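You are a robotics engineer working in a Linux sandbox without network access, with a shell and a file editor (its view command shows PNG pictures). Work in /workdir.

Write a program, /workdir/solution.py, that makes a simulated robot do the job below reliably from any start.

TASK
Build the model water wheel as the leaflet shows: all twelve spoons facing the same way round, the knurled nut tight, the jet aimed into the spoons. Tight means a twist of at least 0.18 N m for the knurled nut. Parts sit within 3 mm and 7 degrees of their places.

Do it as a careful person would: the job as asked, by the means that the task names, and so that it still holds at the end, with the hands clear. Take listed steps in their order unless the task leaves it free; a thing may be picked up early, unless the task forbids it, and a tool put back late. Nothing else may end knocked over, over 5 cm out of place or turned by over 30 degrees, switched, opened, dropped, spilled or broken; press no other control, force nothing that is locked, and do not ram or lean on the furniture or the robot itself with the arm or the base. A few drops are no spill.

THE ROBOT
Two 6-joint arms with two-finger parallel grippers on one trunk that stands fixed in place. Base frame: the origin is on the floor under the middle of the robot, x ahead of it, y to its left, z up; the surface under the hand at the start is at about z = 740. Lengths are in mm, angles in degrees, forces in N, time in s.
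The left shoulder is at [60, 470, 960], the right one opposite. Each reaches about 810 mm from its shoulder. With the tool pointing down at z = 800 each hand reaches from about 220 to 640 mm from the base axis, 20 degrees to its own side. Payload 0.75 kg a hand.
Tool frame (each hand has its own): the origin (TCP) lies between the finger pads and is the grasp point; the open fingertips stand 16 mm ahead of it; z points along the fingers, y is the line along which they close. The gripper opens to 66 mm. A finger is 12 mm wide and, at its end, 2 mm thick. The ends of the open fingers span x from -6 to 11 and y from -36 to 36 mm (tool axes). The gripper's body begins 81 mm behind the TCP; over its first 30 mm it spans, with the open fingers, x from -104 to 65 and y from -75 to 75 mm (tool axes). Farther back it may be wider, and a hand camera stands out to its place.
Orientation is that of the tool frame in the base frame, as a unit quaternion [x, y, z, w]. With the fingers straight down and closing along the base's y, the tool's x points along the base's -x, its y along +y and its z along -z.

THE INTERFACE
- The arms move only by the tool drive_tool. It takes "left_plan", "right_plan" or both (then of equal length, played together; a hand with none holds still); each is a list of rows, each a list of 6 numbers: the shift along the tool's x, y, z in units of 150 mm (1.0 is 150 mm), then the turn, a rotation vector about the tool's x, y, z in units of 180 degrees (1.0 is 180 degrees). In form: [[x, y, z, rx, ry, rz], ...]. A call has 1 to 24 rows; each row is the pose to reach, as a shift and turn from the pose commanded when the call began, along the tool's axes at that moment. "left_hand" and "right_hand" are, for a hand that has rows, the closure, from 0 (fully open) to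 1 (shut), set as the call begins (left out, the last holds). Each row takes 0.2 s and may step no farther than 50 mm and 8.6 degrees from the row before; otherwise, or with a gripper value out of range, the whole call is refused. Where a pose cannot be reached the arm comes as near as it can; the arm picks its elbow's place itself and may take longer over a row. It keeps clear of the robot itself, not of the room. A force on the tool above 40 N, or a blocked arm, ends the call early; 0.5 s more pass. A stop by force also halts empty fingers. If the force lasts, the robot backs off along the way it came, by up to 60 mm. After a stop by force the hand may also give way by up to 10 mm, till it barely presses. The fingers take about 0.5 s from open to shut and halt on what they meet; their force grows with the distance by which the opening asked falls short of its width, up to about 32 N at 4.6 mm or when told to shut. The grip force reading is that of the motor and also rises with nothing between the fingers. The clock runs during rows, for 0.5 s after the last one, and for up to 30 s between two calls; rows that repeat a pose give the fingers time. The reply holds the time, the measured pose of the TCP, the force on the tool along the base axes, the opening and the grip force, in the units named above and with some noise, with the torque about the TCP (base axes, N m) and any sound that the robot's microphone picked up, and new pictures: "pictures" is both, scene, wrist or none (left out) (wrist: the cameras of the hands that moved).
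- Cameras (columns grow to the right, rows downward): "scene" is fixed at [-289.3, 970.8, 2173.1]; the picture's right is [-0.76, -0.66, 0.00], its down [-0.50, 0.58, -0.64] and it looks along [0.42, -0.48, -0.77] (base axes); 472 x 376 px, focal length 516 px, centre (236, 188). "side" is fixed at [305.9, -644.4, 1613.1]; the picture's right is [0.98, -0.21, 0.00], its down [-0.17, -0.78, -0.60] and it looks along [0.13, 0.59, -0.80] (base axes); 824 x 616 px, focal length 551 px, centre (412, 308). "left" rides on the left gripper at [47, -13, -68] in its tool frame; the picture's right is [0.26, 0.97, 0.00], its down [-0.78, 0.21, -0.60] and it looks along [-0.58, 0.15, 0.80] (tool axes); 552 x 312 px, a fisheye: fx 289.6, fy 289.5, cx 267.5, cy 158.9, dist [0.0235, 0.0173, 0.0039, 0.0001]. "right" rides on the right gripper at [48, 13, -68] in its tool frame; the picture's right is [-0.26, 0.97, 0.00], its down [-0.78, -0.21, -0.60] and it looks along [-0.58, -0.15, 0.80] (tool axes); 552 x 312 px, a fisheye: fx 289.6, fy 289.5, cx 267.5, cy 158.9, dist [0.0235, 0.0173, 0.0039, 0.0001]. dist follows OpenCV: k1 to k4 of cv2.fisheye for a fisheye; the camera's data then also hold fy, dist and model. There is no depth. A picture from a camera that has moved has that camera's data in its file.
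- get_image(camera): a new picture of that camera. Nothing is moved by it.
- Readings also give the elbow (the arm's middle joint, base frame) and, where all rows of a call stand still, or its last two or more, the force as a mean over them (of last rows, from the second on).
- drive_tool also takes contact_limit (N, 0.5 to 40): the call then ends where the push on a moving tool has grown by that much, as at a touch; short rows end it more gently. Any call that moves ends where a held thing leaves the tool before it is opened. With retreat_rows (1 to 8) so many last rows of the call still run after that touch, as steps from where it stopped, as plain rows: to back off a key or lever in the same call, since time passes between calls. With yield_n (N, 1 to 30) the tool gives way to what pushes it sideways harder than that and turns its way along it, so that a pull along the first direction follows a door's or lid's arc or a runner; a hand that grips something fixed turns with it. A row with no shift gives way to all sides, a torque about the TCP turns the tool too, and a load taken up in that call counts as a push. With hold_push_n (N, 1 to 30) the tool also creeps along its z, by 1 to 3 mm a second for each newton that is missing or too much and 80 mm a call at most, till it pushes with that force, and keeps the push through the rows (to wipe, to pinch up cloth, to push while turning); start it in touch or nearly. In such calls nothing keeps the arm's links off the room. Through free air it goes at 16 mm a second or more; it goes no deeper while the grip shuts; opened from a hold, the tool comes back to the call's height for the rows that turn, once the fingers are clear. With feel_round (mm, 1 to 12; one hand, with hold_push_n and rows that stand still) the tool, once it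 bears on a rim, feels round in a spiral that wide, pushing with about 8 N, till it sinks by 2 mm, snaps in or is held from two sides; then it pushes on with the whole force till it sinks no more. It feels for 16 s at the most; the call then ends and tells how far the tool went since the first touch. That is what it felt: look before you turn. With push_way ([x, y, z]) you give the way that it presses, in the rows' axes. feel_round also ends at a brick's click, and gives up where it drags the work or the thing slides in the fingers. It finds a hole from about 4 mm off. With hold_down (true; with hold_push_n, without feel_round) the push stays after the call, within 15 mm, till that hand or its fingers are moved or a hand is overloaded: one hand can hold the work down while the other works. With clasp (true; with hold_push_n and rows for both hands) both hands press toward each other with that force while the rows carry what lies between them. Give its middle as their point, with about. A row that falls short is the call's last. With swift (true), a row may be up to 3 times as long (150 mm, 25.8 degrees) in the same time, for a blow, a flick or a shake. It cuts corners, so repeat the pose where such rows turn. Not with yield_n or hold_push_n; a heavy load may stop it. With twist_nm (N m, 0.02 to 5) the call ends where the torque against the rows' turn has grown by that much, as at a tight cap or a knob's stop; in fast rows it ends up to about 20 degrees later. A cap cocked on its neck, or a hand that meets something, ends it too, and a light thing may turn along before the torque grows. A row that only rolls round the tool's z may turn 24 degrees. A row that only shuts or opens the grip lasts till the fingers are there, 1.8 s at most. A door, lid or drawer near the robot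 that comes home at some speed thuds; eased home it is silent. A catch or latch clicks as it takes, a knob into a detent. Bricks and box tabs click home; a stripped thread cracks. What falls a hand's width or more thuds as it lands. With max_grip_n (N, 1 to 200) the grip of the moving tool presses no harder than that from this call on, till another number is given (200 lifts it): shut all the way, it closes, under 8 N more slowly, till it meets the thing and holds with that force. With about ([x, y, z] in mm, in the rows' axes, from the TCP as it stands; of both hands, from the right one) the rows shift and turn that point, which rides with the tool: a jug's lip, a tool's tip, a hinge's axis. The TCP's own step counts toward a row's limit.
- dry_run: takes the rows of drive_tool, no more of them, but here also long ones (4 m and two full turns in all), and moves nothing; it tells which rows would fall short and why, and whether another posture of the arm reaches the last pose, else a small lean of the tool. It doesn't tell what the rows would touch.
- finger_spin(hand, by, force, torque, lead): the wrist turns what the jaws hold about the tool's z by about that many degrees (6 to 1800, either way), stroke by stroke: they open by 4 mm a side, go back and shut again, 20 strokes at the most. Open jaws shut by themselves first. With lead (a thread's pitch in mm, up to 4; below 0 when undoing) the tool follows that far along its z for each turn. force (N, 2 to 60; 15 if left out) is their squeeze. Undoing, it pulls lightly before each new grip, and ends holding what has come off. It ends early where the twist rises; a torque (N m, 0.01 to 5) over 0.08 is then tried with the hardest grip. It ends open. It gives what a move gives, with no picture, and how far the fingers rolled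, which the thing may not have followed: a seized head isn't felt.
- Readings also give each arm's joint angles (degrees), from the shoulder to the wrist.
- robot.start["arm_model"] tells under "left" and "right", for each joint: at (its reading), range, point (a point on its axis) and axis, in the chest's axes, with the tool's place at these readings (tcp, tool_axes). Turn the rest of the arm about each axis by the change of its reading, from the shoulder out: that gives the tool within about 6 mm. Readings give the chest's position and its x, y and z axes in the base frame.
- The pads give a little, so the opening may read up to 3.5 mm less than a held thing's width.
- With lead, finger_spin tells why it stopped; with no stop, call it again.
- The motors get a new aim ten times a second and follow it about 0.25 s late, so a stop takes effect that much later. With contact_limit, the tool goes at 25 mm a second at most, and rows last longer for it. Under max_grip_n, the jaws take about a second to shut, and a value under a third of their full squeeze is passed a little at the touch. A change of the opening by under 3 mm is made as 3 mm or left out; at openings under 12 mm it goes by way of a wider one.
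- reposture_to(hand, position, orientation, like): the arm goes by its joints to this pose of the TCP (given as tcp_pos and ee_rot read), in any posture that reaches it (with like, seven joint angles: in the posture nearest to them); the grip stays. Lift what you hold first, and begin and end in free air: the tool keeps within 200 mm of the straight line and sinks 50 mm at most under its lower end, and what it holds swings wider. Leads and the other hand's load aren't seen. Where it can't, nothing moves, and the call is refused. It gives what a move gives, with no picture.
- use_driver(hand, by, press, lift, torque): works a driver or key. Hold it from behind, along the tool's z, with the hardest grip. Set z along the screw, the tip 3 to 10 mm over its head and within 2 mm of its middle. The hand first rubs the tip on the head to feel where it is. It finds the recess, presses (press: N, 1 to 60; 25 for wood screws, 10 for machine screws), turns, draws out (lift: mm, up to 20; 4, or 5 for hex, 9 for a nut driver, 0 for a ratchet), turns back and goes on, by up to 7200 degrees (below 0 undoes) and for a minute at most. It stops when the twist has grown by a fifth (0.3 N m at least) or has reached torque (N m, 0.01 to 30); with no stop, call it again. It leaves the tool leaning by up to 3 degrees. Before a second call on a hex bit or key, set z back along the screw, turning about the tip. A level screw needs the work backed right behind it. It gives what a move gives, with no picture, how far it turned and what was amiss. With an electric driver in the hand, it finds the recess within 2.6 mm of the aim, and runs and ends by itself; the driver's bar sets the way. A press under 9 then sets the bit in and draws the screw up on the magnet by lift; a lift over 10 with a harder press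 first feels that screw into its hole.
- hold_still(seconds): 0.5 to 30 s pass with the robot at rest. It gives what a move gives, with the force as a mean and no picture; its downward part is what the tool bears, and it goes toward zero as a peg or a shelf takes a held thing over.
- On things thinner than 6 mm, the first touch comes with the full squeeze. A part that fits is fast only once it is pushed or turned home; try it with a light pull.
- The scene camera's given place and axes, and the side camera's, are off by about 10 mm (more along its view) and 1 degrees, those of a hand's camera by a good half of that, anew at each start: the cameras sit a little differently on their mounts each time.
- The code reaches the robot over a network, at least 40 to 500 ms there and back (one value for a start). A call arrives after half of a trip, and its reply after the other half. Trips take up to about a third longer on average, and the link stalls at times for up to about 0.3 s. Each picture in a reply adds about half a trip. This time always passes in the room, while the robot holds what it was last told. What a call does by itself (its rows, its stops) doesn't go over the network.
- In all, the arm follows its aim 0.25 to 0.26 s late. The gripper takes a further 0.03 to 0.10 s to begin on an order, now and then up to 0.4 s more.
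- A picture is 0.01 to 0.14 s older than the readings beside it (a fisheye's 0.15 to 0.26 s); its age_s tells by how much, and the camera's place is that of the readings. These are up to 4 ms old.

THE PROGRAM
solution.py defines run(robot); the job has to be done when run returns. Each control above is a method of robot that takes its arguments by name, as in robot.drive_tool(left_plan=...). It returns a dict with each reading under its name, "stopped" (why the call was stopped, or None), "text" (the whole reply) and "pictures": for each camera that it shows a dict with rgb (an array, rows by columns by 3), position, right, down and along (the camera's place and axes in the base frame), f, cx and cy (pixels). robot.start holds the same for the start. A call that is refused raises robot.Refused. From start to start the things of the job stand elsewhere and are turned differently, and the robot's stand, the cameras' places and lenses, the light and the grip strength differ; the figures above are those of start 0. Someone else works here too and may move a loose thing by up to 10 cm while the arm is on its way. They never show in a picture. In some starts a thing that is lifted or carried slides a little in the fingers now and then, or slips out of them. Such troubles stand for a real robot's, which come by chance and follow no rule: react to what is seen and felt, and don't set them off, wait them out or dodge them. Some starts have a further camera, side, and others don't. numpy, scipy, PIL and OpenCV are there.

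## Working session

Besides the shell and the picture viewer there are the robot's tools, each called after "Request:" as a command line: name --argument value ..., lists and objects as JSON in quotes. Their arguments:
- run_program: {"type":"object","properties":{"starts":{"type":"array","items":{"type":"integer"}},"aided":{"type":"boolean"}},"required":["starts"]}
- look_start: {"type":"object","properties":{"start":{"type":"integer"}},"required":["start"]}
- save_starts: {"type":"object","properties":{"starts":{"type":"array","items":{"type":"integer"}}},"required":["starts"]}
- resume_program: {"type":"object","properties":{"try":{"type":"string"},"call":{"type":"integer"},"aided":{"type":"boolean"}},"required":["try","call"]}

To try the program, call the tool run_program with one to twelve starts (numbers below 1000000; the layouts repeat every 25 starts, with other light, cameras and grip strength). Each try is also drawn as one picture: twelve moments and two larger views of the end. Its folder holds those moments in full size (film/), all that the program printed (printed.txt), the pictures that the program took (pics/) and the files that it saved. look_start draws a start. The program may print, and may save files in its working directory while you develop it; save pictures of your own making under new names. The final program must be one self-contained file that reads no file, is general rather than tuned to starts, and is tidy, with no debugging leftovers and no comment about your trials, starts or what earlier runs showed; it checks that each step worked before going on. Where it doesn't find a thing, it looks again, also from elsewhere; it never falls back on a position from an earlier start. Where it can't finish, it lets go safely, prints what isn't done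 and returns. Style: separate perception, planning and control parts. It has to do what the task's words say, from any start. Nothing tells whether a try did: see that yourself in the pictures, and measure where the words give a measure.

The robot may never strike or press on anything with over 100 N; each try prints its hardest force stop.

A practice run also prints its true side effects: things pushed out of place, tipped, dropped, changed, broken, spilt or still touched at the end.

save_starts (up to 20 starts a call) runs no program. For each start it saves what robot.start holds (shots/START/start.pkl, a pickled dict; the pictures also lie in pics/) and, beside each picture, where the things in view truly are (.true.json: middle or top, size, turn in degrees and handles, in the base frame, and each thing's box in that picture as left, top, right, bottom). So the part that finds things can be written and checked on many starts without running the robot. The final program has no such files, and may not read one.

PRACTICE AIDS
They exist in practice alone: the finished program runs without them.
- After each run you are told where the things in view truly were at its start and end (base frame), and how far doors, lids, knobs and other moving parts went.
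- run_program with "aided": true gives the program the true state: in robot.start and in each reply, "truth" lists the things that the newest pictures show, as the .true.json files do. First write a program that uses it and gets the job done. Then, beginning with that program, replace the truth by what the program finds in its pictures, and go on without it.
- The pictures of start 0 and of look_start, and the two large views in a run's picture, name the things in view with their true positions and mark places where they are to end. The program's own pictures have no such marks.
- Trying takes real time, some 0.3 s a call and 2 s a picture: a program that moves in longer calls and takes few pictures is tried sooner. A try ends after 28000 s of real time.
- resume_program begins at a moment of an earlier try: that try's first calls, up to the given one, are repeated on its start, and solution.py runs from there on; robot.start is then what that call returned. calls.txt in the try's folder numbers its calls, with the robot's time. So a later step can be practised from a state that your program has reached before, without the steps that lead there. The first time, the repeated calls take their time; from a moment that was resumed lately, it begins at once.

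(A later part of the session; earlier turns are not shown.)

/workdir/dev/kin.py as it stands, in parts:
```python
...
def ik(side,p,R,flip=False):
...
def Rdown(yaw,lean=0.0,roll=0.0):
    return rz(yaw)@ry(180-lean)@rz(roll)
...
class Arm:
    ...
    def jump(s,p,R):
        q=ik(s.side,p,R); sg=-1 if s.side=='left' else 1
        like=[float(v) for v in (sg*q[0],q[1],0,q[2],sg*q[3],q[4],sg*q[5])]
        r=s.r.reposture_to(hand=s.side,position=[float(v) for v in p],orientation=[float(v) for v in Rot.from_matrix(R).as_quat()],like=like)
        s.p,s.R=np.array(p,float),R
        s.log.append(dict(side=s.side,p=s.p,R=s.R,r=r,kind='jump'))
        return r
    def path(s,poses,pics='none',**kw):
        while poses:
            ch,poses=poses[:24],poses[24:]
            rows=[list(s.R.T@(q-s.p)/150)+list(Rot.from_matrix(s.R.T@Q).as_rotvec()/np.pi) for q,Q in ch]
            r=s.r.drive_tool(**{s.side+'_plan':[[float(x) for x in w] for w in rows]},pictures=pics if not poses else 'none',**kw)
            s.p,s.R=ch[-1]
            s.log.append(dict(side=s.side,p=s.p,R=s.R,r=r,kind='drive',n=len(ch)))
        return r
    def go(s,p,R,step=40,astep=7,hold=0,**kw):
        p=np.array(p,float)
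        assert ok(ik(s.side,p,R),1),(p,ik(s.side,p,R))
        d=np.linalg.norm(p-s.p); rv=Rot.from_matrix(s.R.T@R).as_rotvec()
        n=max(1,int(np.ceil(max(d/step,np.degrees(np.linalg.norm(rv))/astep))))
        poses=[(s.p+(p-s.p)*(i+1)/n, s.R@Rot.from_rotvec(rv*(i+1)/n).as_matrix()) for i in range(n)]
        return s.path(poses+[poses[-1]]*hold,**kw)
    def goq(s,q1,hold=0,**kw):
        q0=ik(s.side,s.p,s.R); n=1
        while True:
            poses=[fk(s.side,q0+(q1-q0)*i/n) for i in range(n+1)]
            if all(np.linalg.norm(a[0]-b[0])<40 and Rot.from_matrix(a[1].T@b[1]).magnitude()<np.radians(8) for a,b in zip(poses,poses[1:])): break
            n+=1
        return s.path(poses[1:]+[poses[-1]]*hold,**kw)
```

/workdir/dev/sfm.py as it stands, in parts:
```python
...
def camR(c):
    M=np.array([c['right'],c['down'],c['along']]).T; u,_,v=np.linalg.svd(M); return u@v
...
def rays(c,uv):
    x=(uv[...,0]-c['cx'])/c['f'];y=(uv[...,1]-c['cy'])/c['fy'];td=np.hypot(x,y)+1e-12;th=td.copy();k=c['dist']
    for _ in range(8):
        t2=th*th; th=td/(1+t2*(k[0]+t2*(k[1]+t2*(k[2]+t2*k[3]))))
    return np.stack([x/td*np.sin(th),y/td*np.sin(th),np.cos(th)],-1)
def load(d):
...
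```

```bash
cd /workdir; cat dev/dims.py dev/an4.py dev/collect.py dev/kin.py dev/an2.py dev/crop.py mont.py tools_truth.py
```

```text
import sys; sys.path[:0]=['/workdir/dev','/workdir']
import pickle,time,json
for f in('10_base','20_shapes','40_view'): exec(open(f'/workdir/src/{f}.py').read())
from mont import montage
np.set_printoptions(suppress=True,linewidth=200,precision=2)
def m_rack(L=300,W=260,h=10,bl=44,bw=18,bh=6,x1=30,x0=-100,pl=8,pw=4,py=6,px=-3,ph=14):
    s=[block(L,W,0,h,spacing=5)]
    for x in(x0,x1):
        for y in range(-100,101,40):
            s+=[block(bl,bw,h,h+bh,x,y,3)]+[block(pl,pw,h+bh,h+ph,x+px,y+k*py,3) for k in(-1,1)]
    return Shape(s,1.5)
def m_tray(L=300,W=260,h=10,hx=20,hy=-90,ho=40,hi=18,hh=20,ax=-40,ay=-30,ar=10,ah=6,bx=-110,by=-35,br=4.5,bh=6,cx=100,cy=-90,cr=6.5,ch=8):
    return Shape([block(L,W,0,h,spacing=5),prism([rectangle(ho,ho,hx,hy),rectangle(hi,hi,hx,hy)],h,h+hh)]+
      [tube(0,r,h,h+z).placed(shift(x,y,0)) for x,y,r,z in((ax,ay,ar,ah),(bx,by,br,bh),(cx,cy,cr,ch))],1.5)
def m_stand(L=240,W=260,h=16,r0=28,z0=22,r1=20,z1=30,ra=5,top=106,rt=3,zt=103,sx=-98,sy=108,so=36,si=17.5,sh=40):
    return Shape([block(L,W,0,h,spacing=5),lathe([(0,h),(r0,h),(r0,z0),(r1,z1),(0,z1)]),lathe([(0,z1),(ra,z1),(ra,zt),(rt,top),(0,top)]),
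       prism([rectangle(so,so,sx,sy),rectangle(si,si,sx,sy)],h,sh)],1.5)
def m_hub(R=73.5,f=4,rd=53,zd=20,nw=3.7,tw=7.5,r0=37,r1=45,rc=11,zc=32,rt=11,zt=46,sq=16,top=69,bore=5.6):
    loop=[]
    for k in range(12):
        a=np.degrees(np.arcsin(nw/rd)); rim=np.sqrt(rd*rd-nw*nw)
        pts=[(rim,-nw),(r1,-nw),(r1,-tw),(r0,-tw),(r0,tw),(r1,tw),(r1,nw),(rim,nw)]+[(rd*np.cos(t),rd*np.sin(t)) for t in np.radians(np.linspace(a,30-a,5)[1:-1])]
        loop+=list(np.array(pts)@rz(30*k)[:2,:2].T)
    return Shape([tube(bore,R,0,f,3.5),prism([loop],f,zd,3.5),tube(bore,rc,zd,zc),tube(bore,rt,zc,zt),prism([rectangle(sq,sq),circle(bore,18)],zt,top)])
def m_cover(R=50,f=4,rb=20,top=16,bore=12):
    return Shape([lathe([(bore,0),(R,0),(R,f),(rb,f),(rb,top),(bore,top)])])
def m_washer(R=18.5,h=8,bore=5.6): return Shape([tube(bore,R,-h/2,h/2,2)])
def m_nut(R=20,h=14,bore=11): return Shape([tube(bore,R,-h/2,h/2,2)])
def m_pulley(R=28,h=20,g=5,rg=22,sq=17):
    return Shape([prism([circle(R,60),rectangle(sq,sq)],k*h/2-(k>0)*g,k*h/2+(k<0)*g) for k in(-1,1)]+[prism([circle(rg,48),rectangle(sq,sq)],g-h/2,h/2-g)])
def m_nozzle(a=24,b=24,h=28,p=16,pl=18,z=14,c0=8.5,c1=4,cl=21,s=6,sl=14):
    return Shape([block(a,b,0,h,spacing=2),block(p,p,-pl,0,spacing=2),lathe([(0,0),(c0,0),(c1,cl),(0,cl)],2).placed(shift(a/2,0,z)@ry(90)),tube(0,s,0,sl,2).placed(shift(-a/2,0,z)@ry(-90))])
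def m_spoon(rl=7,rw=13,H=16,t=6,sl=44,bx=60,a=16.5,c=14,dp=8,y0=2,wall=2,ch=1.5):
    ang=np.radians(np.linspace(0,90,8))
    prof=[(np.sin(u)*c,-np.cos(u)*dp) for u in ang]+[(np.sin(u)*(c-wall),-np.cos(u)*(dp-wall)) for u in ang[::-1]]
    bowl=lathe(prof,2).placed(shift(bx,y0,0)@np.diag([a/c,1,1,1])@rx(-90))
    return Shape([block(rl,rw,-H/2,H/2,rl/2,spacing=2),block(sl-rl,t,-H/2,H/2,(sl+rl)/2,spacing=2),bowl],0.75)
import inspect,os
MODELS={k[2:]:v for k,v in list(globals().items()) if k.startswith('m_')}
DIMS={k:{n:float(p.default) for n,p in inspect.signature(f).parameters.items()} for k,f in MODELS.items()}
if os.path.exists('/workdir/dev/dims.json'):
    for k,d in json.load(open('/workdir/dev/dims.json')).items(): DIMS[k].update({n:v for n,v in d.items() if n in DIMS[k]})
def make(k): return MODELS[k](**DIMS[k])
def P4(p,R): T=shift(p);T[:3,:3]=R;return T
def loadviews(d):
    out=[]
    for v in pickle.load(open(d+'/sfm.pkl','rb')):
        w=View(v['c'],P4(v['p0'],v['R0'])); w.free=v['mask'].copy(); w.free[[0,1,-2,-1]]=0; w.free[:,[0,1,-2,-1]]=0
        w.side=v['side'];w.q=v['q'];w.read=w.pose.copy();w.tool=P4(*v['tool']);w.cmd=v['cmd'];w.sfm=P4(v['p'],v['R']); out.append(w)
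    return out
def overlay(v,things,scale=2,others=()):
    im=cv2.resize((255*(v.rgb[...,::-1]/255.)**0.8).astype(np.uint8),None,fx=scale,fy=scale,interpolation=cv2.INTER_CUBIC)
    for t in things:
        for p in trace_edges(v,t,others).pixels: cv2.circle(im,tuple(np.round(((p+0.5)*scale-0.5)*16).astype(int)),10,(255,255,0),-1,cv2.LINE_AA,4)
    return im
def closeup(v,things,P,half,size=400,others=(),draw=True):
    z=unit(P-v.place); x=unit(np.cross(z,[0.05,0,1])); y=np.cross(z,x); g=np.linspace(-half,half,size)
    m=v.pixels(P+g[None,:,None]*x+g[:,None,None]*y).astype(np.float32)
    im=(255*(cv2.remap(v.rgb,m,None,cv2.INTER_LANCZOS4)[...,::-1]/255.)**0.75).astype(np.uint8)
    for t in things if draw else ():
        d=trace_edges(v,t,others).points-v.place; d=d*(np.linalg.norm(P-v.place)/(d@z))[:,None]
        for p in (np.c_[d@x,d@y]+half)/(2*half)*(size-1): cv2.circle(im,tuple(np.round(p*16).astype(int)),12,(255,255,0),-1,cv2.LINE_AA,4)
    return im
def best_views(V,P,n):
    o=[v for v in V if 30<v.pixels(P)[0]<520 and 20<v.pixels(P)[1]<290 and v.shows(v.pixels(P)[None])[0]]
    return sorted(o,key=lambda v:np.linalg.norm(v.place-P))[:n]
from dims import *
S={k:make(k) for k in('rack','tray','stand','hub','cover')}
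def world(s):
    T={t['name']:t for t in json.load(open(f'/workdir/shots/{s}/pics/000_side.true.json'))['things']}
    f=lambda n,z:shift(*T[n]['centre'][:2],z)@rz(T[n]['yaw']+90)
    rack={0:shift(500,310,740),12:shift(400,310,740),5:shift(353,305,740)@rz(9)@shift(78,-20,0)}[s]
    return dict(rack=Thing(S['rack'],rack),tray=Thing(S['tray'],f('wooden hub',740)@shift(-70,-50,0)),stand=Thing(S['stand'],f('wheel stand',740)),hub=Thing(S['hub'],f('wooden hub',750)),cover=Thing(S['cover'],f('cover plate',750)))
def score(v,W):
    s=[support(v,trace_edges(v,t,W,400),1.5) for t in W if len(trace_edges(v,t,W,400).ids)]
    return np.concatenate(s).mean() if s else 0
def coarse(v,W):
    tr=[trace_edges(v,t,W,200) for t in W]; P=np.concatenate([t.points for t in tr]); st=np.concatenate([t.steps for t in tr])
    if len(P)<20: return []
    c=[]; base=v.pose
    for r in(-3,0,3):
        v.pose=base@rz(r); px=v.pixels(P); g=np.stack(np.meshgrid(*[np.arange(-45,46,3)]*2),-1).reshape(-1,2)
        s=edge_strength(v,px[None]+g[:,None],st[None],3.0)*v.shows(px[None]+g[:,None]); s=(s/(s+0.04)).mean(1).reshape(31,31)
        for i in np.flatnonzero(s==ndimage.maximum_filter(s,5)): c.append((s.flat[i],v.pose@nudge([0,0,0,np.degrees(g[i,1]/290),-np.degrees(g[i,0]/290),0])))
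    v.pose=base
    return [p for _,p in sorted(c,key=lambda x:-x[0])[:4]]
if __name__=='__main__':
  for s in map(int,sys.argv[1:]):
    V=loadviews(f'/workdir/runs/005_start{s}'); Wd=world(s); W=list(Wd.values())
    for v in V:
        res=[]
        for p in coarse(v,W)+[v.sfm]:
            v.pose=p; v.sd=np.array([10,10,10,3,3,3.]); align([v],W,[8,6,4,3,2],W,250); res.append((score(v,W),v.pose))
        v.score,v.pose=max(res,key=lambda x:x[0]); v.tensors={}
    print(np.array([v.score for v in V]))
    pickle.dump(([(v.pose,v.score) for v in V],{k:t.pose for k,t in Wd.items()}),open(f'/workdir/runs/005_start{s}/fit.pkl','wb'))
    if s==0: montage([overlay(v,W,1.2,W) for v in V[::8]],'/workdir/v/a.png',3,1)
import sys,pickle,time; sys.path.insert(0,'/workdir/dev')
from kin import *
HP=np.array([[x,y,16] for x in(-6,11) for y in(-36,36)]+[[x,y,z] for x in(-104,0,65) for y in(-75,75) for z in(-81,-130)]+[[0,y,-30] for y in(-60,60)],float)
def clear(p,R,T,m=15):
    P=p+HP@R.T
    st=T['wheel stand']; hub=T['wooden hub']
    lim=np.full(len(P),782.)
    lim[np.hypot(*(P[:,:2]-st[:2]).T)<90]=846
    lim[np.hypot(*(P[:,:2]-hub[:2]).T)<80]=np.maximum(820,lim[np.hypot(*(P[:,:2]-hub[:2]).T)<80])
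    lim[P[:,0]<200]=900
    lim[(P[:,0]>st[0]+110+0.3*(P[:,2]-740))&(np.abs(P[:,1]-st[1]+30)<330)]=1100
    return np.all(P[:,2]>lim+m)
def safe_go(A,p,R,T,**kw):
    q0=ik(A.side,A.p,A.R); q1=ik(A.side,p,R)
    def free(a,b): return all(clear(*fk(A.side,a+(b-a)*t),T,8) for t in np.linspace(0,1,30)[1:])
    if free(q0,q1): return A.goq(q1,**kw)
    def up(p,R):
        for h in(100,70,40):
            for back in (0,40,80):
                q=ik(A.side,p+[-back,0,h],R)
                if ok(q): return q
    a,b=up(A.p,A.R),up(p,R)
    if a is None or b is None or not(free(q0,a) and free(a,b) and free(b,q1)): return None
    A.goq(a);A.goq(b);return A.goq(q1,**kw)
def views(A,T,target,dist,n,rng,roll=None):
    sg=1 if A.side=='right' else -1
    c=np.array([47.5,13*sg,-68]); a=np.array([-0.45,-0.11*sg,0.886])
    out=[]
    for _ in range(6000):
        d=np.array(target)-SH[A.side]; head=np.degrees(np.arctan2(d[1],d[0]))
        R=Rdown(head+rng.uniform(-70,70),rng.uniform(-20,50),rng.uniform(-180,180) if roll is None else roll(rng))
        p=np.array(target)-R@(c+a*rng.uniform(*dist))
        q=ik(A.side,p,R)
        if ok(q,6) and q[2]>35 and abs(q[4])>20 and abs(q[3])<100 and (R@a)[2]<-0.45 and clear(p,R,T,22): out.append((q[5],p,R))
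        if len(out)==n: break
    out.sort(key=lambda v:v[0],reverse=bool(ik(A.side,A.p,A.R)[5]>0))
    for _,p,R in out:
        if safe_go(A,p,R,T,hold=2,pics='wrist') is None: print('skip')
def run(robot):
    log=[]; rng=np.random.default_rng(1); t0=time.time()
    T={t['name']:np.array(t['centre']) for t in robot.start['truth']}
    sp=[np.array(t['centre']) for t in robot.start['truth'] if 'spoon' in t['name']]
    L,Rr=Arm(robot,'left',log),Arm(robot,'right',log)
    L.jump([330,430,1000],Rdown(0)); Rr.jump([350,-300,1000],Rdown(20))
    hub=T['wooden hub'];st=T['wheel stand']
    views(Rr,T,hub,(120,170),12,rng)
    views(Rr,T,hub+[-70,-150,-20],(130,200),10,rng)
    views(Rr,T,hub+[-130,-170,-20],(130,200),6,rng)
    views(Rr,T,hub+[30,-160,-20],(120,170),8,rng)
    views(Rr,T,T['cover plate'],(120,200),6,rng)
    views(Rr,T,hub+[-60,-40,-20],(230,330),8,rng)
    views(Rr,T,st,(150,280),12,rng)
    safe_go(Rr,np.array([330,-430,1000.]),Rdown(0),T)
    views(L,T,st,(150,280),10,rng)
    views(L,T,st+[-95,105,-15],(120,170),6,rng)
    views(L,T,np.mean(sp,0),(200,330),12,rng)
    for s in sp[:12:2]: views(L,T,s,(115,170),5,rng)
    safe_go(L,np.array([330,430,1000.]),Rdown(0),T)
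    print('time',time.time()-t0,len(log))
    pickle.dump(log,open('log.pkl','wb'))
import numpy as np
from scipy.spatial.transform import Rotation as Rot
def rx(a):
    c,s=np.cos(np.radians(a)),np.sin(np.radians(a)); return np.array([[1,0,0],[0,c,-s],[0,s,c]])
def ry(a):
    c,s=np.cos(np.radians(a)),np.sin(np.radians(a)); return np.array([[c,0,s],[0,1,0],[-s,0,c]])
def rz(a):
    c,s=np.cos(np.radians(a)),np.sin(np.radians(a)); return np.array([[c,-s,0],[s,c,0],[0,0,1]])
SH={'left':np.array([60,470,960.]),'right':np.array([60,-470,960.])}
L1=np.hypot(300,60);B=np.degrees(np.arctan2(60,300));L2=300.;L3=199.8
LO=np.array([-175,-104,2,-175,-105,-175.]);HI=np.array([175,70,178,175,126,175.])
def fk(side,q):
    R=rz(q[0])@ry(q[1]); p=SH[side]+R@[60,0,300]
    R=R@ry(q[2]); p=p+R@[0,0,L2]
    R=R@rz(q[3])@ry(q[4])@rz(q[5])
    return p+R[:,2]*L3,R
def ik(side,p,R,flip=False):
    w=np.asarray(p)-R[:,2]*L3-SH[side]
    q1=np.degrees(np.arctan2(w[1],w[0])); r=np.hypot(w[0],w[1]); d=np.hypot(r,w[2])
    c=(d*d-L1*L1-L2*L2)/(2*L1*L2)
    if abs(c)>1: return None
    e=np.arccos(c); a=np.arctan2(r,w[2])-np.arctan2(L2*np.sin(e),L1+L2*c)
    q2=np.degrees(a)-B; q3=np.degrees(e)+B
    M=(rz(q1)@ry(q2+q3)).T@R
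    s=-1 if flip else 1
    q5=s*np.degrees(np.arccos(np.clip(M[2,2],-1,1)))
    q4=np.degrees(np.arctan2(s*M[1,2],s*M[0,2])); q6=np.degrees(np.arctan2(s*M[2,1],-s*M[2,0]))
    return np.array([q1,q2,q3,q4,q5,q6])
def joints(side,r):
    q=np.array(r[side+'_joint angles'])[[0,1,3,4,5,6]]
    return q*([-1,1,1,-1,1,-1] if side=='left' else 1)
def pose(side,r):
    return np.array(r[side+'_tcp_pos']),Rot.from_quat(r[side+'_ee_rot']).as_matrix()
def Rdown(yaw,lean=0.0,roll=0.0):
    return rz(yaw)@ry(180-lean)@rz(roll)
def ok(q,m=3): return q is not None and np.all(q>LO+m) and np.all(q<HI-m)
class Arm:
    def __init__(s,robot,side,log):
        s.r=robot;s.side=side;s.log=log
        s.p,s.R=pose(side,robot.start)
    def jump(s,p,R):
        q=ik(s.side,p,R); sg=-1 if s.side=='left' else 1
        like=[float(v) for v in (sg*q[0],q[1],0,q[2],sg*q[3],q[4],sg*q[5])]
        r=s.r.reposture_to(hand=s.side,position=[float(v) for v in p],orientation=[float(v) for v in Rot.from_matrix(R).as_quat()],like=like)
        s.p,s.R=np.array(p,float),R
        s.log.append(dict(side=s.side,p=s.p,R=s.R,r=r,kind='jump'))
        return r
    def path(s,poses,pics='none',**kw):
        while poses:
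            ch,poses=poses[:24],poses[24:]
            rows=[list(s.R.T@(q-s.p)/150)+list(Rot.from_matrix(s.R.T@Q).as_rotvec()/np.pi) for q,Q in ch]
            r=s.r.drive_tool(**{s.side+'_plan':[[float(x) for x in w] for w in rows]},pictures=pics if not poses else 'none',**kw)
            s.p,s.R=ch[-1]
            s.log.append(dict(side=s.side,p=s.p,R=s.R,r=r,kind='drive',n=len(ch)))
        return r
    def go(s,p,R,step=40,astep=7,hold=0,**kw):
        p=np.array(p,float)
        assert ok(ik(s.side,p,R),1),(p,ik(s.side,p,R))
        d=np.linalg.norm(p-s.p); rv=Rot.from_matrix(s.R.T@R).as_rotvec()
        n=max(1,int(np.ceil(max(d/step,np.degrees(np.linalg.norm(rv))/astep))))
        poses=[(s.p+(p-s.p)*(i+1)/n, s.R@Rot.from_rotvec(rv*(i+1)/n).as_matrix()) for i in range(n)]
        return s.path(poses+[poses[-1]]*hold,**kw)
    def goq(s,q1,hold=0,**kw):
        q0=ik(s.side,s.p,s.R); n=1
        while True:
            poses=[fk(s.side,q0+(q1-q0)*i/n) for i in range(n+1)]
            if all(np.linalg.norm(a[0]-b[0])<40 and Rot.from_matrix(a[1].T@b[1]).magnitude()<np.radians(8) for a,b in zip(poses,poses[1:])): break
            n+=1
        return s.path(poses[1:]+[poses[-1]]*hold,**kw)
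import sys; sys.path.insert(0,'/workdir/dev')
from sfm import *
from scipy.optimize import least_squares
def chain(side,q):
    R1=rz(q[0]);R2=R1@ry(q[1]);e=SH[side]+R2@[60,0,300];R3=R2@ry(q[2]);w=e+R3@[0,0,300];R4=R3@rz(q[3]);R5=R4@ry(q[4]);R6=R5@rz(q[5])
    return np.array([SH[side],SH[side],e,w,w,w]),np.array([R1[:,2],R1[:,1],R2[:,1],R3[:,2],R4[:,1],R5[:,2]]),w+R6[:,2]*L3,R6,R5,R3
def grav(side,q):
    O,A,p,R,R5,R3=chain(side,q)
    ms=[(1,0.8,(O[1]+O[2])/2),(2,0.7,(O[2]+O[3])/2+R3[:,2]*20),(4,0.15,O[3]+R[:,2]*45),(5,0.65,O[3]+R@[-12,0,100])]
    t=np.zeros(6)
    for last,m,c in ms:
        for j in range(last+1): t[j]+=A[j]@np.cross(c-O[j],[0,0,-9.81*m])/1000
    return t
if __name__=='__main__':
  for d in sys.argv[1:]:
    V=pickle.load(open(d+'/sfm.pkl','rb'))
    for side in('right','left'):
        U=[v for v in V if v['side']==side and v['n']>60]
        E=[]
        for v in U:
            p,R=v['tool']; dR=v['R']@v['R0'].T
            E.append(np.r_[v['p']+dR@(p-v['p0'])-p,np.degrees(Rot.from_matrix(dR).as_rotvec())])
        E=np.array(E); print(d,side,len(U),'mean',E.mean(0),'sd',E.std(0),'ang',np.percentile(np.linalg.norm(E[:,3:],axis=1),[10,50,90]))
        def design(v,kinds):
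            O,A,p,R,_,_=chain(side,v['q']); J=np.r_[np.cross(A,p-O).T*np.pi/180,A.T]; t=grav(side,v['q']); qc=ik(side,*v['cmd'])
            cols={'off':J,'tool':np.block([[R,np.zeros((3,3))],[np.zeros((3,3)),R]]),'comp':(J*t)[:,1:5],'sgn':(J*np.tanh(t/0.03))[:,[3,5]],
                  'base':np.block([[np.eye(3),np.cross(np.eye(3)[:2],p-SH[side]).T*np.pi/180],[np.zeros((3,3)),np.eye(3)[:,:2]]]),
                  'gain':J*(v['q']-[0,20,90,0,70,0])/100,'sin':np.c_[J*np.sin(np.radians(v['q'])),J*np.cos(np.radians(v['q']))],'fric':J*(qc-v['q'])}
            return np.hstack([cols[k] for k in kinds])
        w=np.array([1,1,1,4,4,4.])
        for kinds in(['tool','base'],['off','tool','base'],['off','tool','base','comp'],['off','tool','base','comp','sgn'],['off','tool','base','comp','gain'],['off','tool','base','comp','sin'],['off','tool','base','comp','fric']):
            D=np.array([design(v,kinds) for v in U]); A=(D*w[:,None]).reshape(-1,D.shape[2])
            x=np.linalg.solve(A.T@A+np.eye(A.shape[1])*0.05,A.T@(E*w).ravel()); r=E-D@x
            print('  ',kinds[3:],'rms',r.std(0)); 
            if len(kinds)>3: print('       ',x[:12],x[17:])
import sys; sys.path.insert(0,'/workdir/dev'); sys.path.insert(0,'/workdir')
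from sfm import *
from mont import montage
def crops(V,P,half,n=12,size=330,maxd=230,zoomgain=1.3):
    out=[]
    for i,v in sorted(enumerate(V),key=lambda v:np.linalg.norm(v[1]['p']-P)):
        X=(P-v['p'])@v['R']; uv=proj(v['c'],X); d=np.linalg.norm(X)
        if not(25<uv[0]<527 and 15<uv[1]<297) or d>maxd or not v['mask'][int(uv[1]),int(uv[0])]: continue
        z=unit(P-v['p']); x=unit(np.cross(z,[0.05,0,1])); y=np.cross(z,x)
        g=np.linspace(-half,half,size); W=P+g[None,:,None]*x+g[:,None,None]*y
        m=proj(v['c'],(W-v['p'])@v['R']).astype(np.float32)
        im=cv2.remap(v['im'],m[...,0],m[...,1],cv2.INTER_LANCZOS4)[...,::-1]
        im=np.clip(255*(im/255.)**0.75*1.05,0,255).astype(np.uint8)
        cv2.putText(im,f'{i} az{np.degrees(np.arctan2(z[1],z[0])):.0f} el{np.degrees(np.arcsin(-z[2])):.0f}',(3,14),0,0.45,(255,255,0))
        out.append(im)
        if len(out)==n: break
    return out
def unit(v): return v/np.linalg.norm(v)
if __name__=='__main__':
    V=pickle.load(open('runs/005_start0/sfm.pkl','rb'))
    o=crops(V,np.array([578,-398,765.]),42,10,300)
    V=pickle.load(open('runs/005_start12/sfm.pkl','rb'))
    o+=crops(V,np.array([470,-445,750.]),42,5,300)
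    V=pickle.load(open('runs/005_start5/sfm.pkl','rb'))
    o+=crops(V,np.array([500,-470,750.]),42,5,300)
    montage(o,'v/a.png',5,1)
import cv2,numpy as np,sys,glob,os
def montage(files,out,cols=3,scale=1.2,rot=False):
    ims=[]
    for f in files:
        im=cv2.imread(f) if isinstance(f,str) else f
        if rot: im=im[::-1,::-1]
        im=cv2.resize(im,None,fx=scale,fy=scale,interpolation=cv2.INTER_CUBIC)
        if isinstance(f,str): cv2.putText(im,os.path.basename(f)[:-4],(5,18),0,0.6,(0,255,255),2)
        ims.append(im)
    h=max(i.shape[0] for i in ims);w=max(i.shape[1] for i in ims)
    ims=[cv2.copyMakeBorder(i,0,h-i.shape[0],0,w-i.shape[1],cv2.BORDER_CONSTANT) for i in ims]
    while len(ims)%cols: ims.append(np.zeros_like(ims[0]))
    cv2.imwrite(out,np.vstack([np.hstack(ims[i:i+cols]) for i in range(0,len(ims),cols)]))
if __name__=='__main__':
    montage(sys.argv[4:],sys.argv[1],int(sys.argv[2]),float(sys.argv[3]))
import json,glob,sys,pickle
for s in range(20):
    things={}
    for f in glob.glob(f'shots/{s}/pics/*.true.json'):
        for t in json.load(open(f))['things']:
            things[(t['name'],tuple(t['centre']))]=t
    st=pickle.load(open(f'shots/{s}/start.pkl','rb'))
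    print('start',s,list(st['pictures']), st['left_tcp_pos'],st['right_tcp_pos'],st['chest position'] if 'chest position' in st else '')
    for k in sorted(things):
        t=things[k]
        print('   ',t['name'],t['centre'],t['size'],t['yaw'],t['tilt'],t['foot_top_z'],{a:b for a,b in t.items() if a not in('name','centre','size','yaw','tilt','foot_top_z','box')})
```

View /workdir/start0/pics/000_side.png

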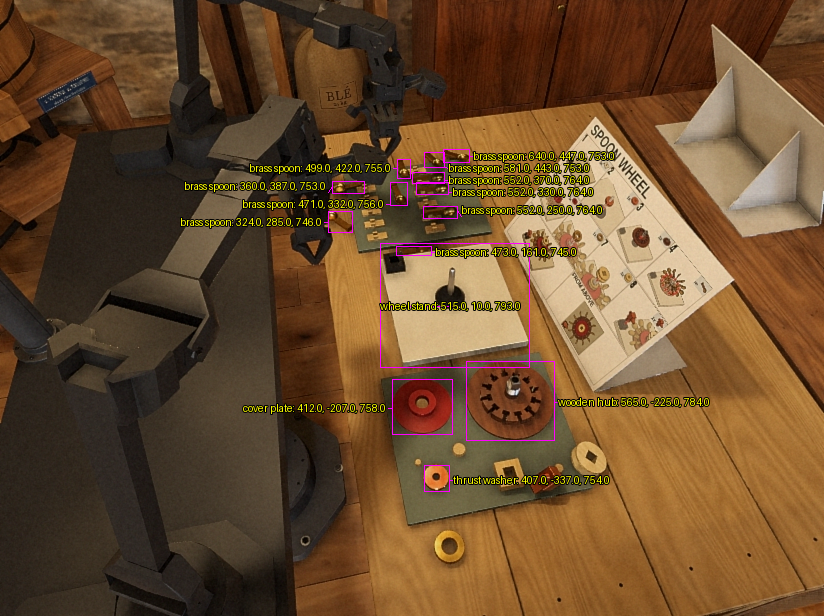

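```bash
cd /workdir; ls runs/003_start0/pics | head -40; python3 -c "
import cv2
im=cv2.imread('runs/003_start0/pics/002_right.png'); cv2.imwrite('v/a.png',cv2.resize(im,None,fx=2.5,fy=2.5,interpolation=cv2.INTER_LANCZOS4))"
```

```text
000_left.json
000_left.png
000_right.json
000_right.png
000_scene.json
000_scene.png
000_side.json
000_side.png
001_right.json
001_right.png
002_right.json
002_right.png
003_right.json
003_right.png
005_right.json
005_right.png
007_right.json
007_right.png
009_right.json
009_right.png
010_right.json
010_right.png
011_right.json
011_right.png
013_right.json
013_right.png
014_right.json
014_right.png
017_right.json
017_right.png
020_left.json
020_left.png
021_left.json
021_left.png
022_left.json
022_left.png
023_left.json
023_left.png
025_left.json
025_left.png
```

View /workdir/v/a.png

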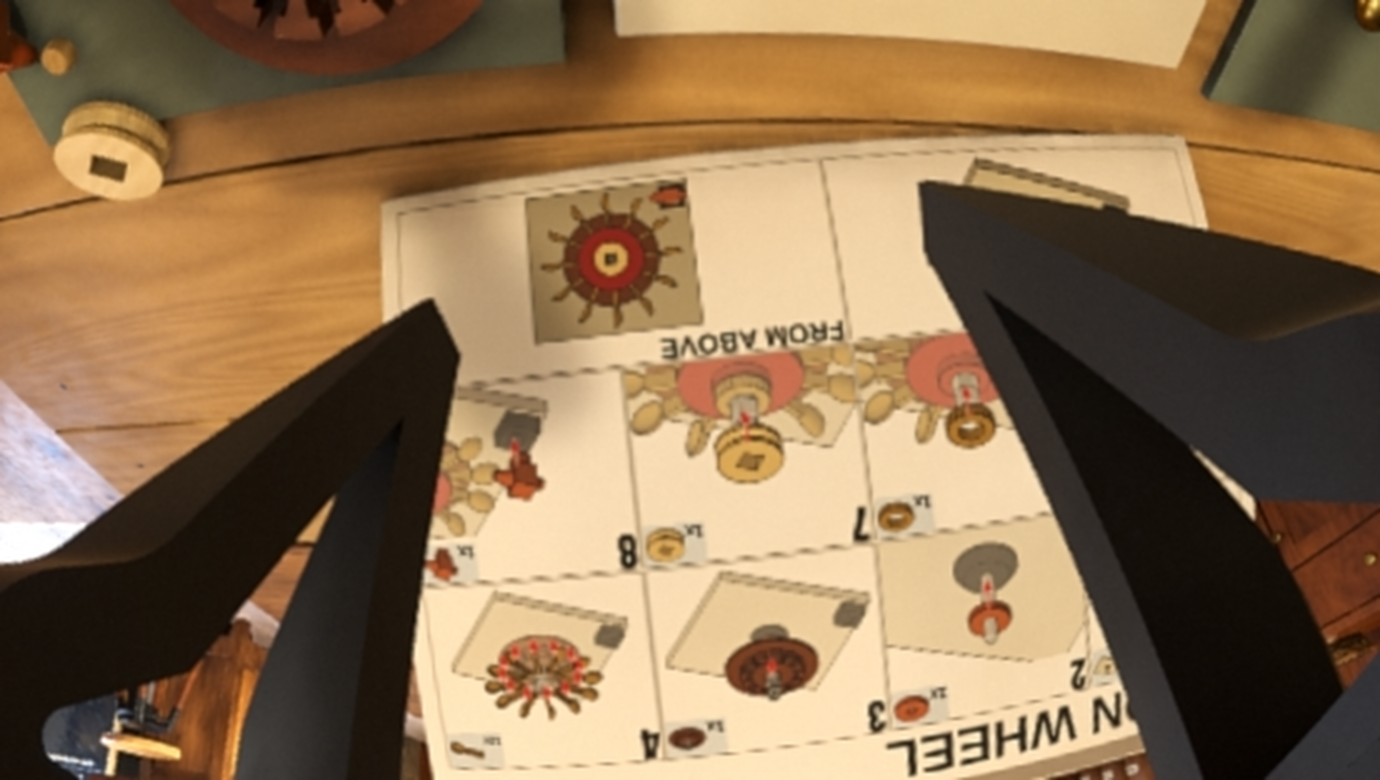

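```bash
cd /workdir; cat geo.py; cat runs/003_start0/pics/002_right.json; echo; cat shots/0/pics/000_side.json; sed -n 1,40p dev/sfm.py
```

```text
import numpy as np, cv2
def project(cam,P):
    P=np.asarray(P,float)
    d=P-np.asarray(cam['position'],float)
    x=d@np.asarray(cam['right']); y=d@np.asarray(cam['down']); z=d@np.asarray(cam['along'])
    if cam.get('model')=='fisheye':
        r=np.hypot(x,y); th=np.arctan2(r,z); k=cam['dist']
        td=th*(1+k[0]*th**2+k[1]*th**4+k[2]*th**6+k[3]*th**8)
        s=td/np.maximum(r,1e-9)
        return np.stack([cam['cx']+cam['f']*x*s,cam['cy']+cam['fy']*y*s],-1)
    return np.stack([cam['cx']+cam['f']*x/z,cam['cy']+cam['f']*y/z],-1)
def ortho(cam,im,x0,x1,y0,y1,z,res):
    # top view, x up, y left
    xs=np.arange(x1,x0,-res); ys=np.arange(y1,y0,-res)
    X,Y=np.meshgrid(xs,ys,indexing='ij')
    uv=project(cam,np.stack([X,Y,np.full_like(X,z)],-1)).astype(np.float32)
    return cv2.remap(im,uv[...,0],uv[...,1],cv2.INTER_CUBIC)
{"position": [506.9, -121.0, 1015.7], "right": [0.0333, 0.9975, 0.0617], "down": [0.6281, -0.0689, 0.7751], "along": [0.7774, 0.013, -0.6289], "f": 289.6, "cx": 267.5, "cy": 158.9, "fy": 289.5, "dist": [0.0235, 0.0173, 0.0039, 0.0001], "model": "fisheye", "age_s": 0.211}
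{"position": [305.9, -644.4, 1613.1], "right": [0.9778, -0.2096, 0.0], "down": [-0.1673, -0.7805, -0.6024], "along": [0.1263, 0.589, -0.7982], "f": 550.7, "cx": 412.0, "cy": 308.0, "age_s": 0.093}import sys,pickle,time; sys.path.insert(0,'/workdir/dev')
from kin import *
import cv2, scipy.sparse as sp, scipy.sparse.linalg as spl
np.set_printoptions(suppress=True,linewidth=200,precision=2)
def camR(c):
    M=np.array([c['right'],c['down'],c['along']]).T; u,_,v=np.linalg.svd(M); return u@v
def proj(c,X):
    r=np.hypot(X[...,0],X[...,1]); th=np.arctan2(r,X[...,2]); k=c['dist']; t2=th*th
    s=th*(1+t2*(k[0]+t2*(k[1]+t2*(k[2]+t2*k[3]))))/np.maximum(r,1e-9)
    return np.stack([c['cx']+c['f']*X[...,0]*s,c['cy']+c['fy']*X[...,1]*s],-1)
def rays(c,uv):
    x=(uv[...,0]-c['cx'])/c['f'];y=(uv[...,1]-c['cy'])/c['fy'];td=np.hypot(x,y)+1e-12;th=td.copy();k=c['dist']
    for _ in range(8):
        t2=th*th; th=td/(1+t2*(k[0]+t2*(k[1]+t2*(k[2]+t2*k[3]))))
    return np.stack([x/td*np.sin(th),y/td*np.sin(th),np.cos(th)],-1)
def load(d):
    V=[]
    for e in pickle.load(open(d+'/log.pkl','rb')):
        s=e['side']
        if s in e['r']['pictures']:
            c=e['r']['pictures'][s]
            V.append(dict(side=s,c=c,im=c['rgb'],p0=np.array(c['position']),R0=camR(c),q=joints(s,e['r']),tool=pose(s,e['r']),cmd=(e['p'],e['R'])))
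    for s in('left','right'):
        m=np.percentile([v['im'].max(2) for v in V if v['side']==s],92,axis=0)<80
        m=cv2.dilate(cv2.morphologyEx(m.astype(np.uint8),cv2.MORPH_CLOSE,np.ones((15,15))),np.ones((13,13)))
        for v in V:
            if v['side']==s: v['mask']=1-m
    for v in V: v['p'],v['R']=v['p0'].copy(),v['R0'].copy()
    return V
def feats(v):
    h=v['p'][2]-748; res=max(h/290*0.8,0.3)
    yy,xx=np.mgrid[0:312:8,0:552:8]; d=rays(v['c'],np.stack([xx,yy],-1).astype(float))@v['R'].T
    d=d[d[...,2]<-0.45]; P=v['p']+d*(h/-d[:,2:]); lo=np.maximum(P.min(0)[:2],[200,-620]);hi=np.minimum(P.max(0)[:2],[900,620])
    X,Y=np.meshgrid(np.arange(lo[0],hi[0],res),np.arange(lo[1],hi[1],res),indexing='xy')
    W=np.stack([X,Y,np.full_like(X,748)],-1); uv=proj(v['c'],(W-v['p'])@v['R']).astype(np.float32)
    g=np.log(v['im'].astype(np.float32)@[0.35,0.45,0.2]+12).astype(np.float32)
    g=cv2.remap(g,uv[...,0],uv[...,1],cv2.INTER_CUBIC,borderMode=cv2.BORDER_REPLICATE)
    g=np.clip(128+130*(g-cv2.GaussianBlur(g,(0,0),20)),0,255).astype(np.uint8)
    m=cv2.erode(cv2.remap(v['mask'],uv[...,0],uv[...,1],cv2.INTER_NEAREST),np.ones((9,9)))
    m[h/np.linalg.norm(W-v['p'],axis=-1)<0.45]=0
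```

```bash
cd /workdir; export OMP_NUM_THREADS=1 OPENBLAS_NUM_THREADS=1; python3 - <<'E'
import sys; sys.path.insert(0,'dev')
from sfm import *
import json
a=json.load(open('runs/003_start0/pics/002_right.json')); b=json.load(open('shots/0/pics/000_side.json'))
def tri(pa,pb):
    da=camR(a)@rays(a,np.array(pa,float)); db=camR(b)@np.array([(pb[0]-b['cx'])/b['f'],(pb[1]-b['cy'])/b['f'],1]); db/=np.linalg.norm(db)
    t=np.linalg.lstsq(np.c_[da,-db],np.array(b['position'])-a['position'],rcond=None)[0]
    return a['position']+da*t[0], b['position']+db*t[1]
print(tri((244,104),(580,325)))
print(tri((383/2.5,203/2.5),(595,389)))
print(tri((1185/2.5,137/2.5),(504,224)))
print(tri((540/2.5,680/2.5),(668,285)))
print(tri((770/2.5,665/2.5),(641,238)))
E
for s in 0 1 2 3 4 5 6 7 8 9 10 11; do python3 - <<E
import json,glob
for f in glob.glob('/workdir/shots/$s/pics/000_scene.true.json'):
    print($s,[(t['centre'],t['yaw']) for t in json.load(open(f))['things'] if 'stand' in t['name']])
E
done
```

```text
(array([ 718.57, -139.07,  762.3 ]), array([ 735.71, -131.01,  776.05]))
(array([ 700.25, -250.8 ,  723.7 ]), array([ 726.51, -245.52,  738.74]))
(array([810.03, 413.44, 485.42]), array([805.77, 423.14, 492.77]))
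(array([ 826.13, -184.05,  916.83]), array([ 829.75, -177.27,  924.17]))
(array([834.38, -78.64, 914.1 ]), array([835.92, -69.51, 922.88]))
0 [([515.0, 10.0, 793.0], -90.0)]
1 [([520.0, -23.0, 793.0], 90.0)]
2 [([465.0, -40.0, 793.0], -90.0)]
3 [([491.0, -34.0, 793.0], -91.0)]
4 [([415.0, -90.0, 793.0], -90.0)]
5 [([465.0, -40.0, 793.0], -90.0)]
6 [([525.0, 3.0, 793.0], -98.0)]
7 [([467.0, -48.0, 793.0], -87.0)]
8 [([414.0, -86.0, 793.0], -96.0)]
9 [([409.0, -49.0, 793.0], -83.0)]
10 [([464.0, -95.0, 793.0], -90.0)]
11 [([525.0, 3.0, 793.0], -90.0)]
```

```bash
cd /workdir; cat > dev/probe2.py <<'E'
import sys,pickle,time; sys.path.insert(0,'/workdir/dev')
from kin import *
def run(robot):
    log=[]
    T={t['name']:np.array(t['centre']) for t in robot.start['truth']}
    st=T['wheel stand']
    L,Rr=Arm(robot,'left',log),Arm(robot,'right',log)
    L.jump([330,430,1000],Rdown(0)); Rr.jump([350,-300,1000],Rdown(20))
    c=np.array([47.5,13,-68]); a=np.array([-0.58,-0.15,0.8])
    P=st+[190,-145,0]
    for lean,d,yaw in((5,260,0),(5,200,0),(5,160,0),(5,135,0),(0,125,15)):
        R=Rdown(yaw-10,lean); p=P-R@(c+a*d)
        Rr.goq(ik('right',p,R),hold=2,pics='wrist')
    Rr.go(Rr.p+[-60,0,100],Rr.R)
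    if abs(st[0]-415)<3 and abs(st[1]+90)<3:
        G=np.array([400,-60,920.]); c=np.array([47.5,-13,-68]); a=np.array([-0.5,0.13,0.856])
        Rr.goq(ik('right',G+[0,-100,50],Rdown(80,60,0)))
        R=Rdown(-50,28,170); mid=G-Rdown(80,85,0)[:,2]*35
        L.jump([330,330,1100],Rdown(-30,28,170))
        L.goq(ik('left',mid-R@(c+a*215),R))
        for roll in(0,-90,-170,90):
            Rr.goq(ik('right',G,Rdown(80,85,roll)),hold=2)
            for h in(0,1):
                Rr.path([(Rr.p,Rr.R)]*4,right_hand=h)
                L.path([(L.p,L.R)],pics='wrist')
        for h in(0,0.25,0.5,0.75,0.9,1):
            Rr.path([(Rr.p,Rr.R)]*5,right_hand=h,pics='wrist'); print(h,log[-1]['r']['right_finger_gap'],log[-1]['r']['right_gripper_force'])
    pickle.dump(log,open('log.pkl','wb'))
E
cat > solution.py <<'E'
import sys; sys.path.insert(0,'/workdir/dev')
from probe2 import run
E
python3 - <<'E'
import sys; sys.path.insert(0,'/workdir/dev')
from kin import *
np.set_printoptions(suppress=True,precision=1)
G=np.array([400,-60,920.]); c=np.array([47.5,-13,-68]); a=np.array([-0.5,0.13,0.856])
R=Rdown(-50,28,170); mid=G-Rdown(80,85,0)[:,2]*35
print(mid-R@(c+a*215),ik('left',mid-R@(c+a*215),R),ik('left',[330,330,1100],Rdown(-30,28,170)))
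for roll in(0,-90,-170,90): print(ik('right',G,Rdown(80,85,roll)))
print(ik('right',G+[0,-100,50],Rdown(80,60,0)))
E
```

```text
[ 410.2  -74.7 1052. ] None [-26.3 -28.1 113.6  -1.9  66.6 174.1]
[  35.    30.9  115.2  127.3   62.3 -153.6]
[ 35.   30.9 115.2 127.3  62.3 116.4]
[ 35.   30.9 115.2 127.3  62.3  36.4]
[ 35.   30.9 115.2 127.3  62.3 -63.6]
[  24.2    7.7  119.1   81.3   46.4 -113.8]
```

```bash
cd /workdir; python3 - <<'E'
import re
s=open('dev/probe2.py').read()
s=s.replace("G=np.array([400,-60,920.])","G=np.array([370,150,900.])").replace("Rdown(80,85","Rdown(63,85").replace("Rdown(80,60,0)","Rdown(63,60,0)").replace("G+[0,-100,50]","G+[-20,-130,80]").replace("a*215","a*235")
open('dev/probe2.py','w').write(s)
import sys; sys.path.insert(0,'/workdir/dev')
from kin import *
np.set_printoptions(suppress=True,precision=1)
G=np.array([370,150,900.]); c=np.array([47.5,-13,-68]); a=np.array([-0.5,0.13,0.856])
R=Rdown(-50,28,170); mid=G-Rdown(63,85,0)[:,2]*35
print(mid-R@(c+a*235),ik('left',mid-R@(c+a*235),R),ik('left',[330,330,1100],Rdown(-30,28,170)))
for roll in(0,-90,-170,90): print(ik('right',G,Rdown(63,85,roll)))
print(ik('right',G+[-20,-130,80],Rdown(63,60,0)))
E
```

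```text
[ 373.9  141.2 1051.6] [-45.4   0.5  95.5  -2.6  56.1 175.5] [-26.3 -28.1 113.6  -1.9  66.6 174.1]
[  63.6   48.9   81.4 -179.    35.4  179.2]
[  63.6   48.9   81.4 -179.    35.4   89.2]
[  63.6   48.9   81.4 -179.    35.4    9.2]
[  63.6   48.9   81.4 -179.    35.4  -90.8]
[ 57.8  15.6 105.   96.6   4.5 -99.2]
```

```bash
cd /workdir; python3 - <<'E'
s=open('dev/probe2.py').read()
a=s.index("        Rr.goq(ik('right',G+"); b=s.index("        for h in(0,0.25")
s=s[:a]+'''        R=Rdown(-50,28,165); mid=G-Rdown(63,85,0)[:,2]*35
        L.jump([330,330,1100],Rdown(-30,28,165))
        L.goq(ik('left',mid-R@(c+a*235),R))
        import kin; old=kin.ik
        kin.ik=lambda s,p,R,flip=False: old(s,p,R,s=='right')
        Rr.jump(G+[-10,-20,0],Rdown(63,85,0))
        for roll in(0,-90,-165,90):
            Rr.goq(kin.ik('right',G,Rdown(63,85,roll)),hold=2)
            for h in(0,1):
                Rr.path([(Rr.p,Rr.R)]*4,right_hand=h)
                L.path([(L.p,L.R)],pics='wrist')
'''+s[b:]
open('dev/probe2.py','w').write(s)
E
```

```text
(no output)
```

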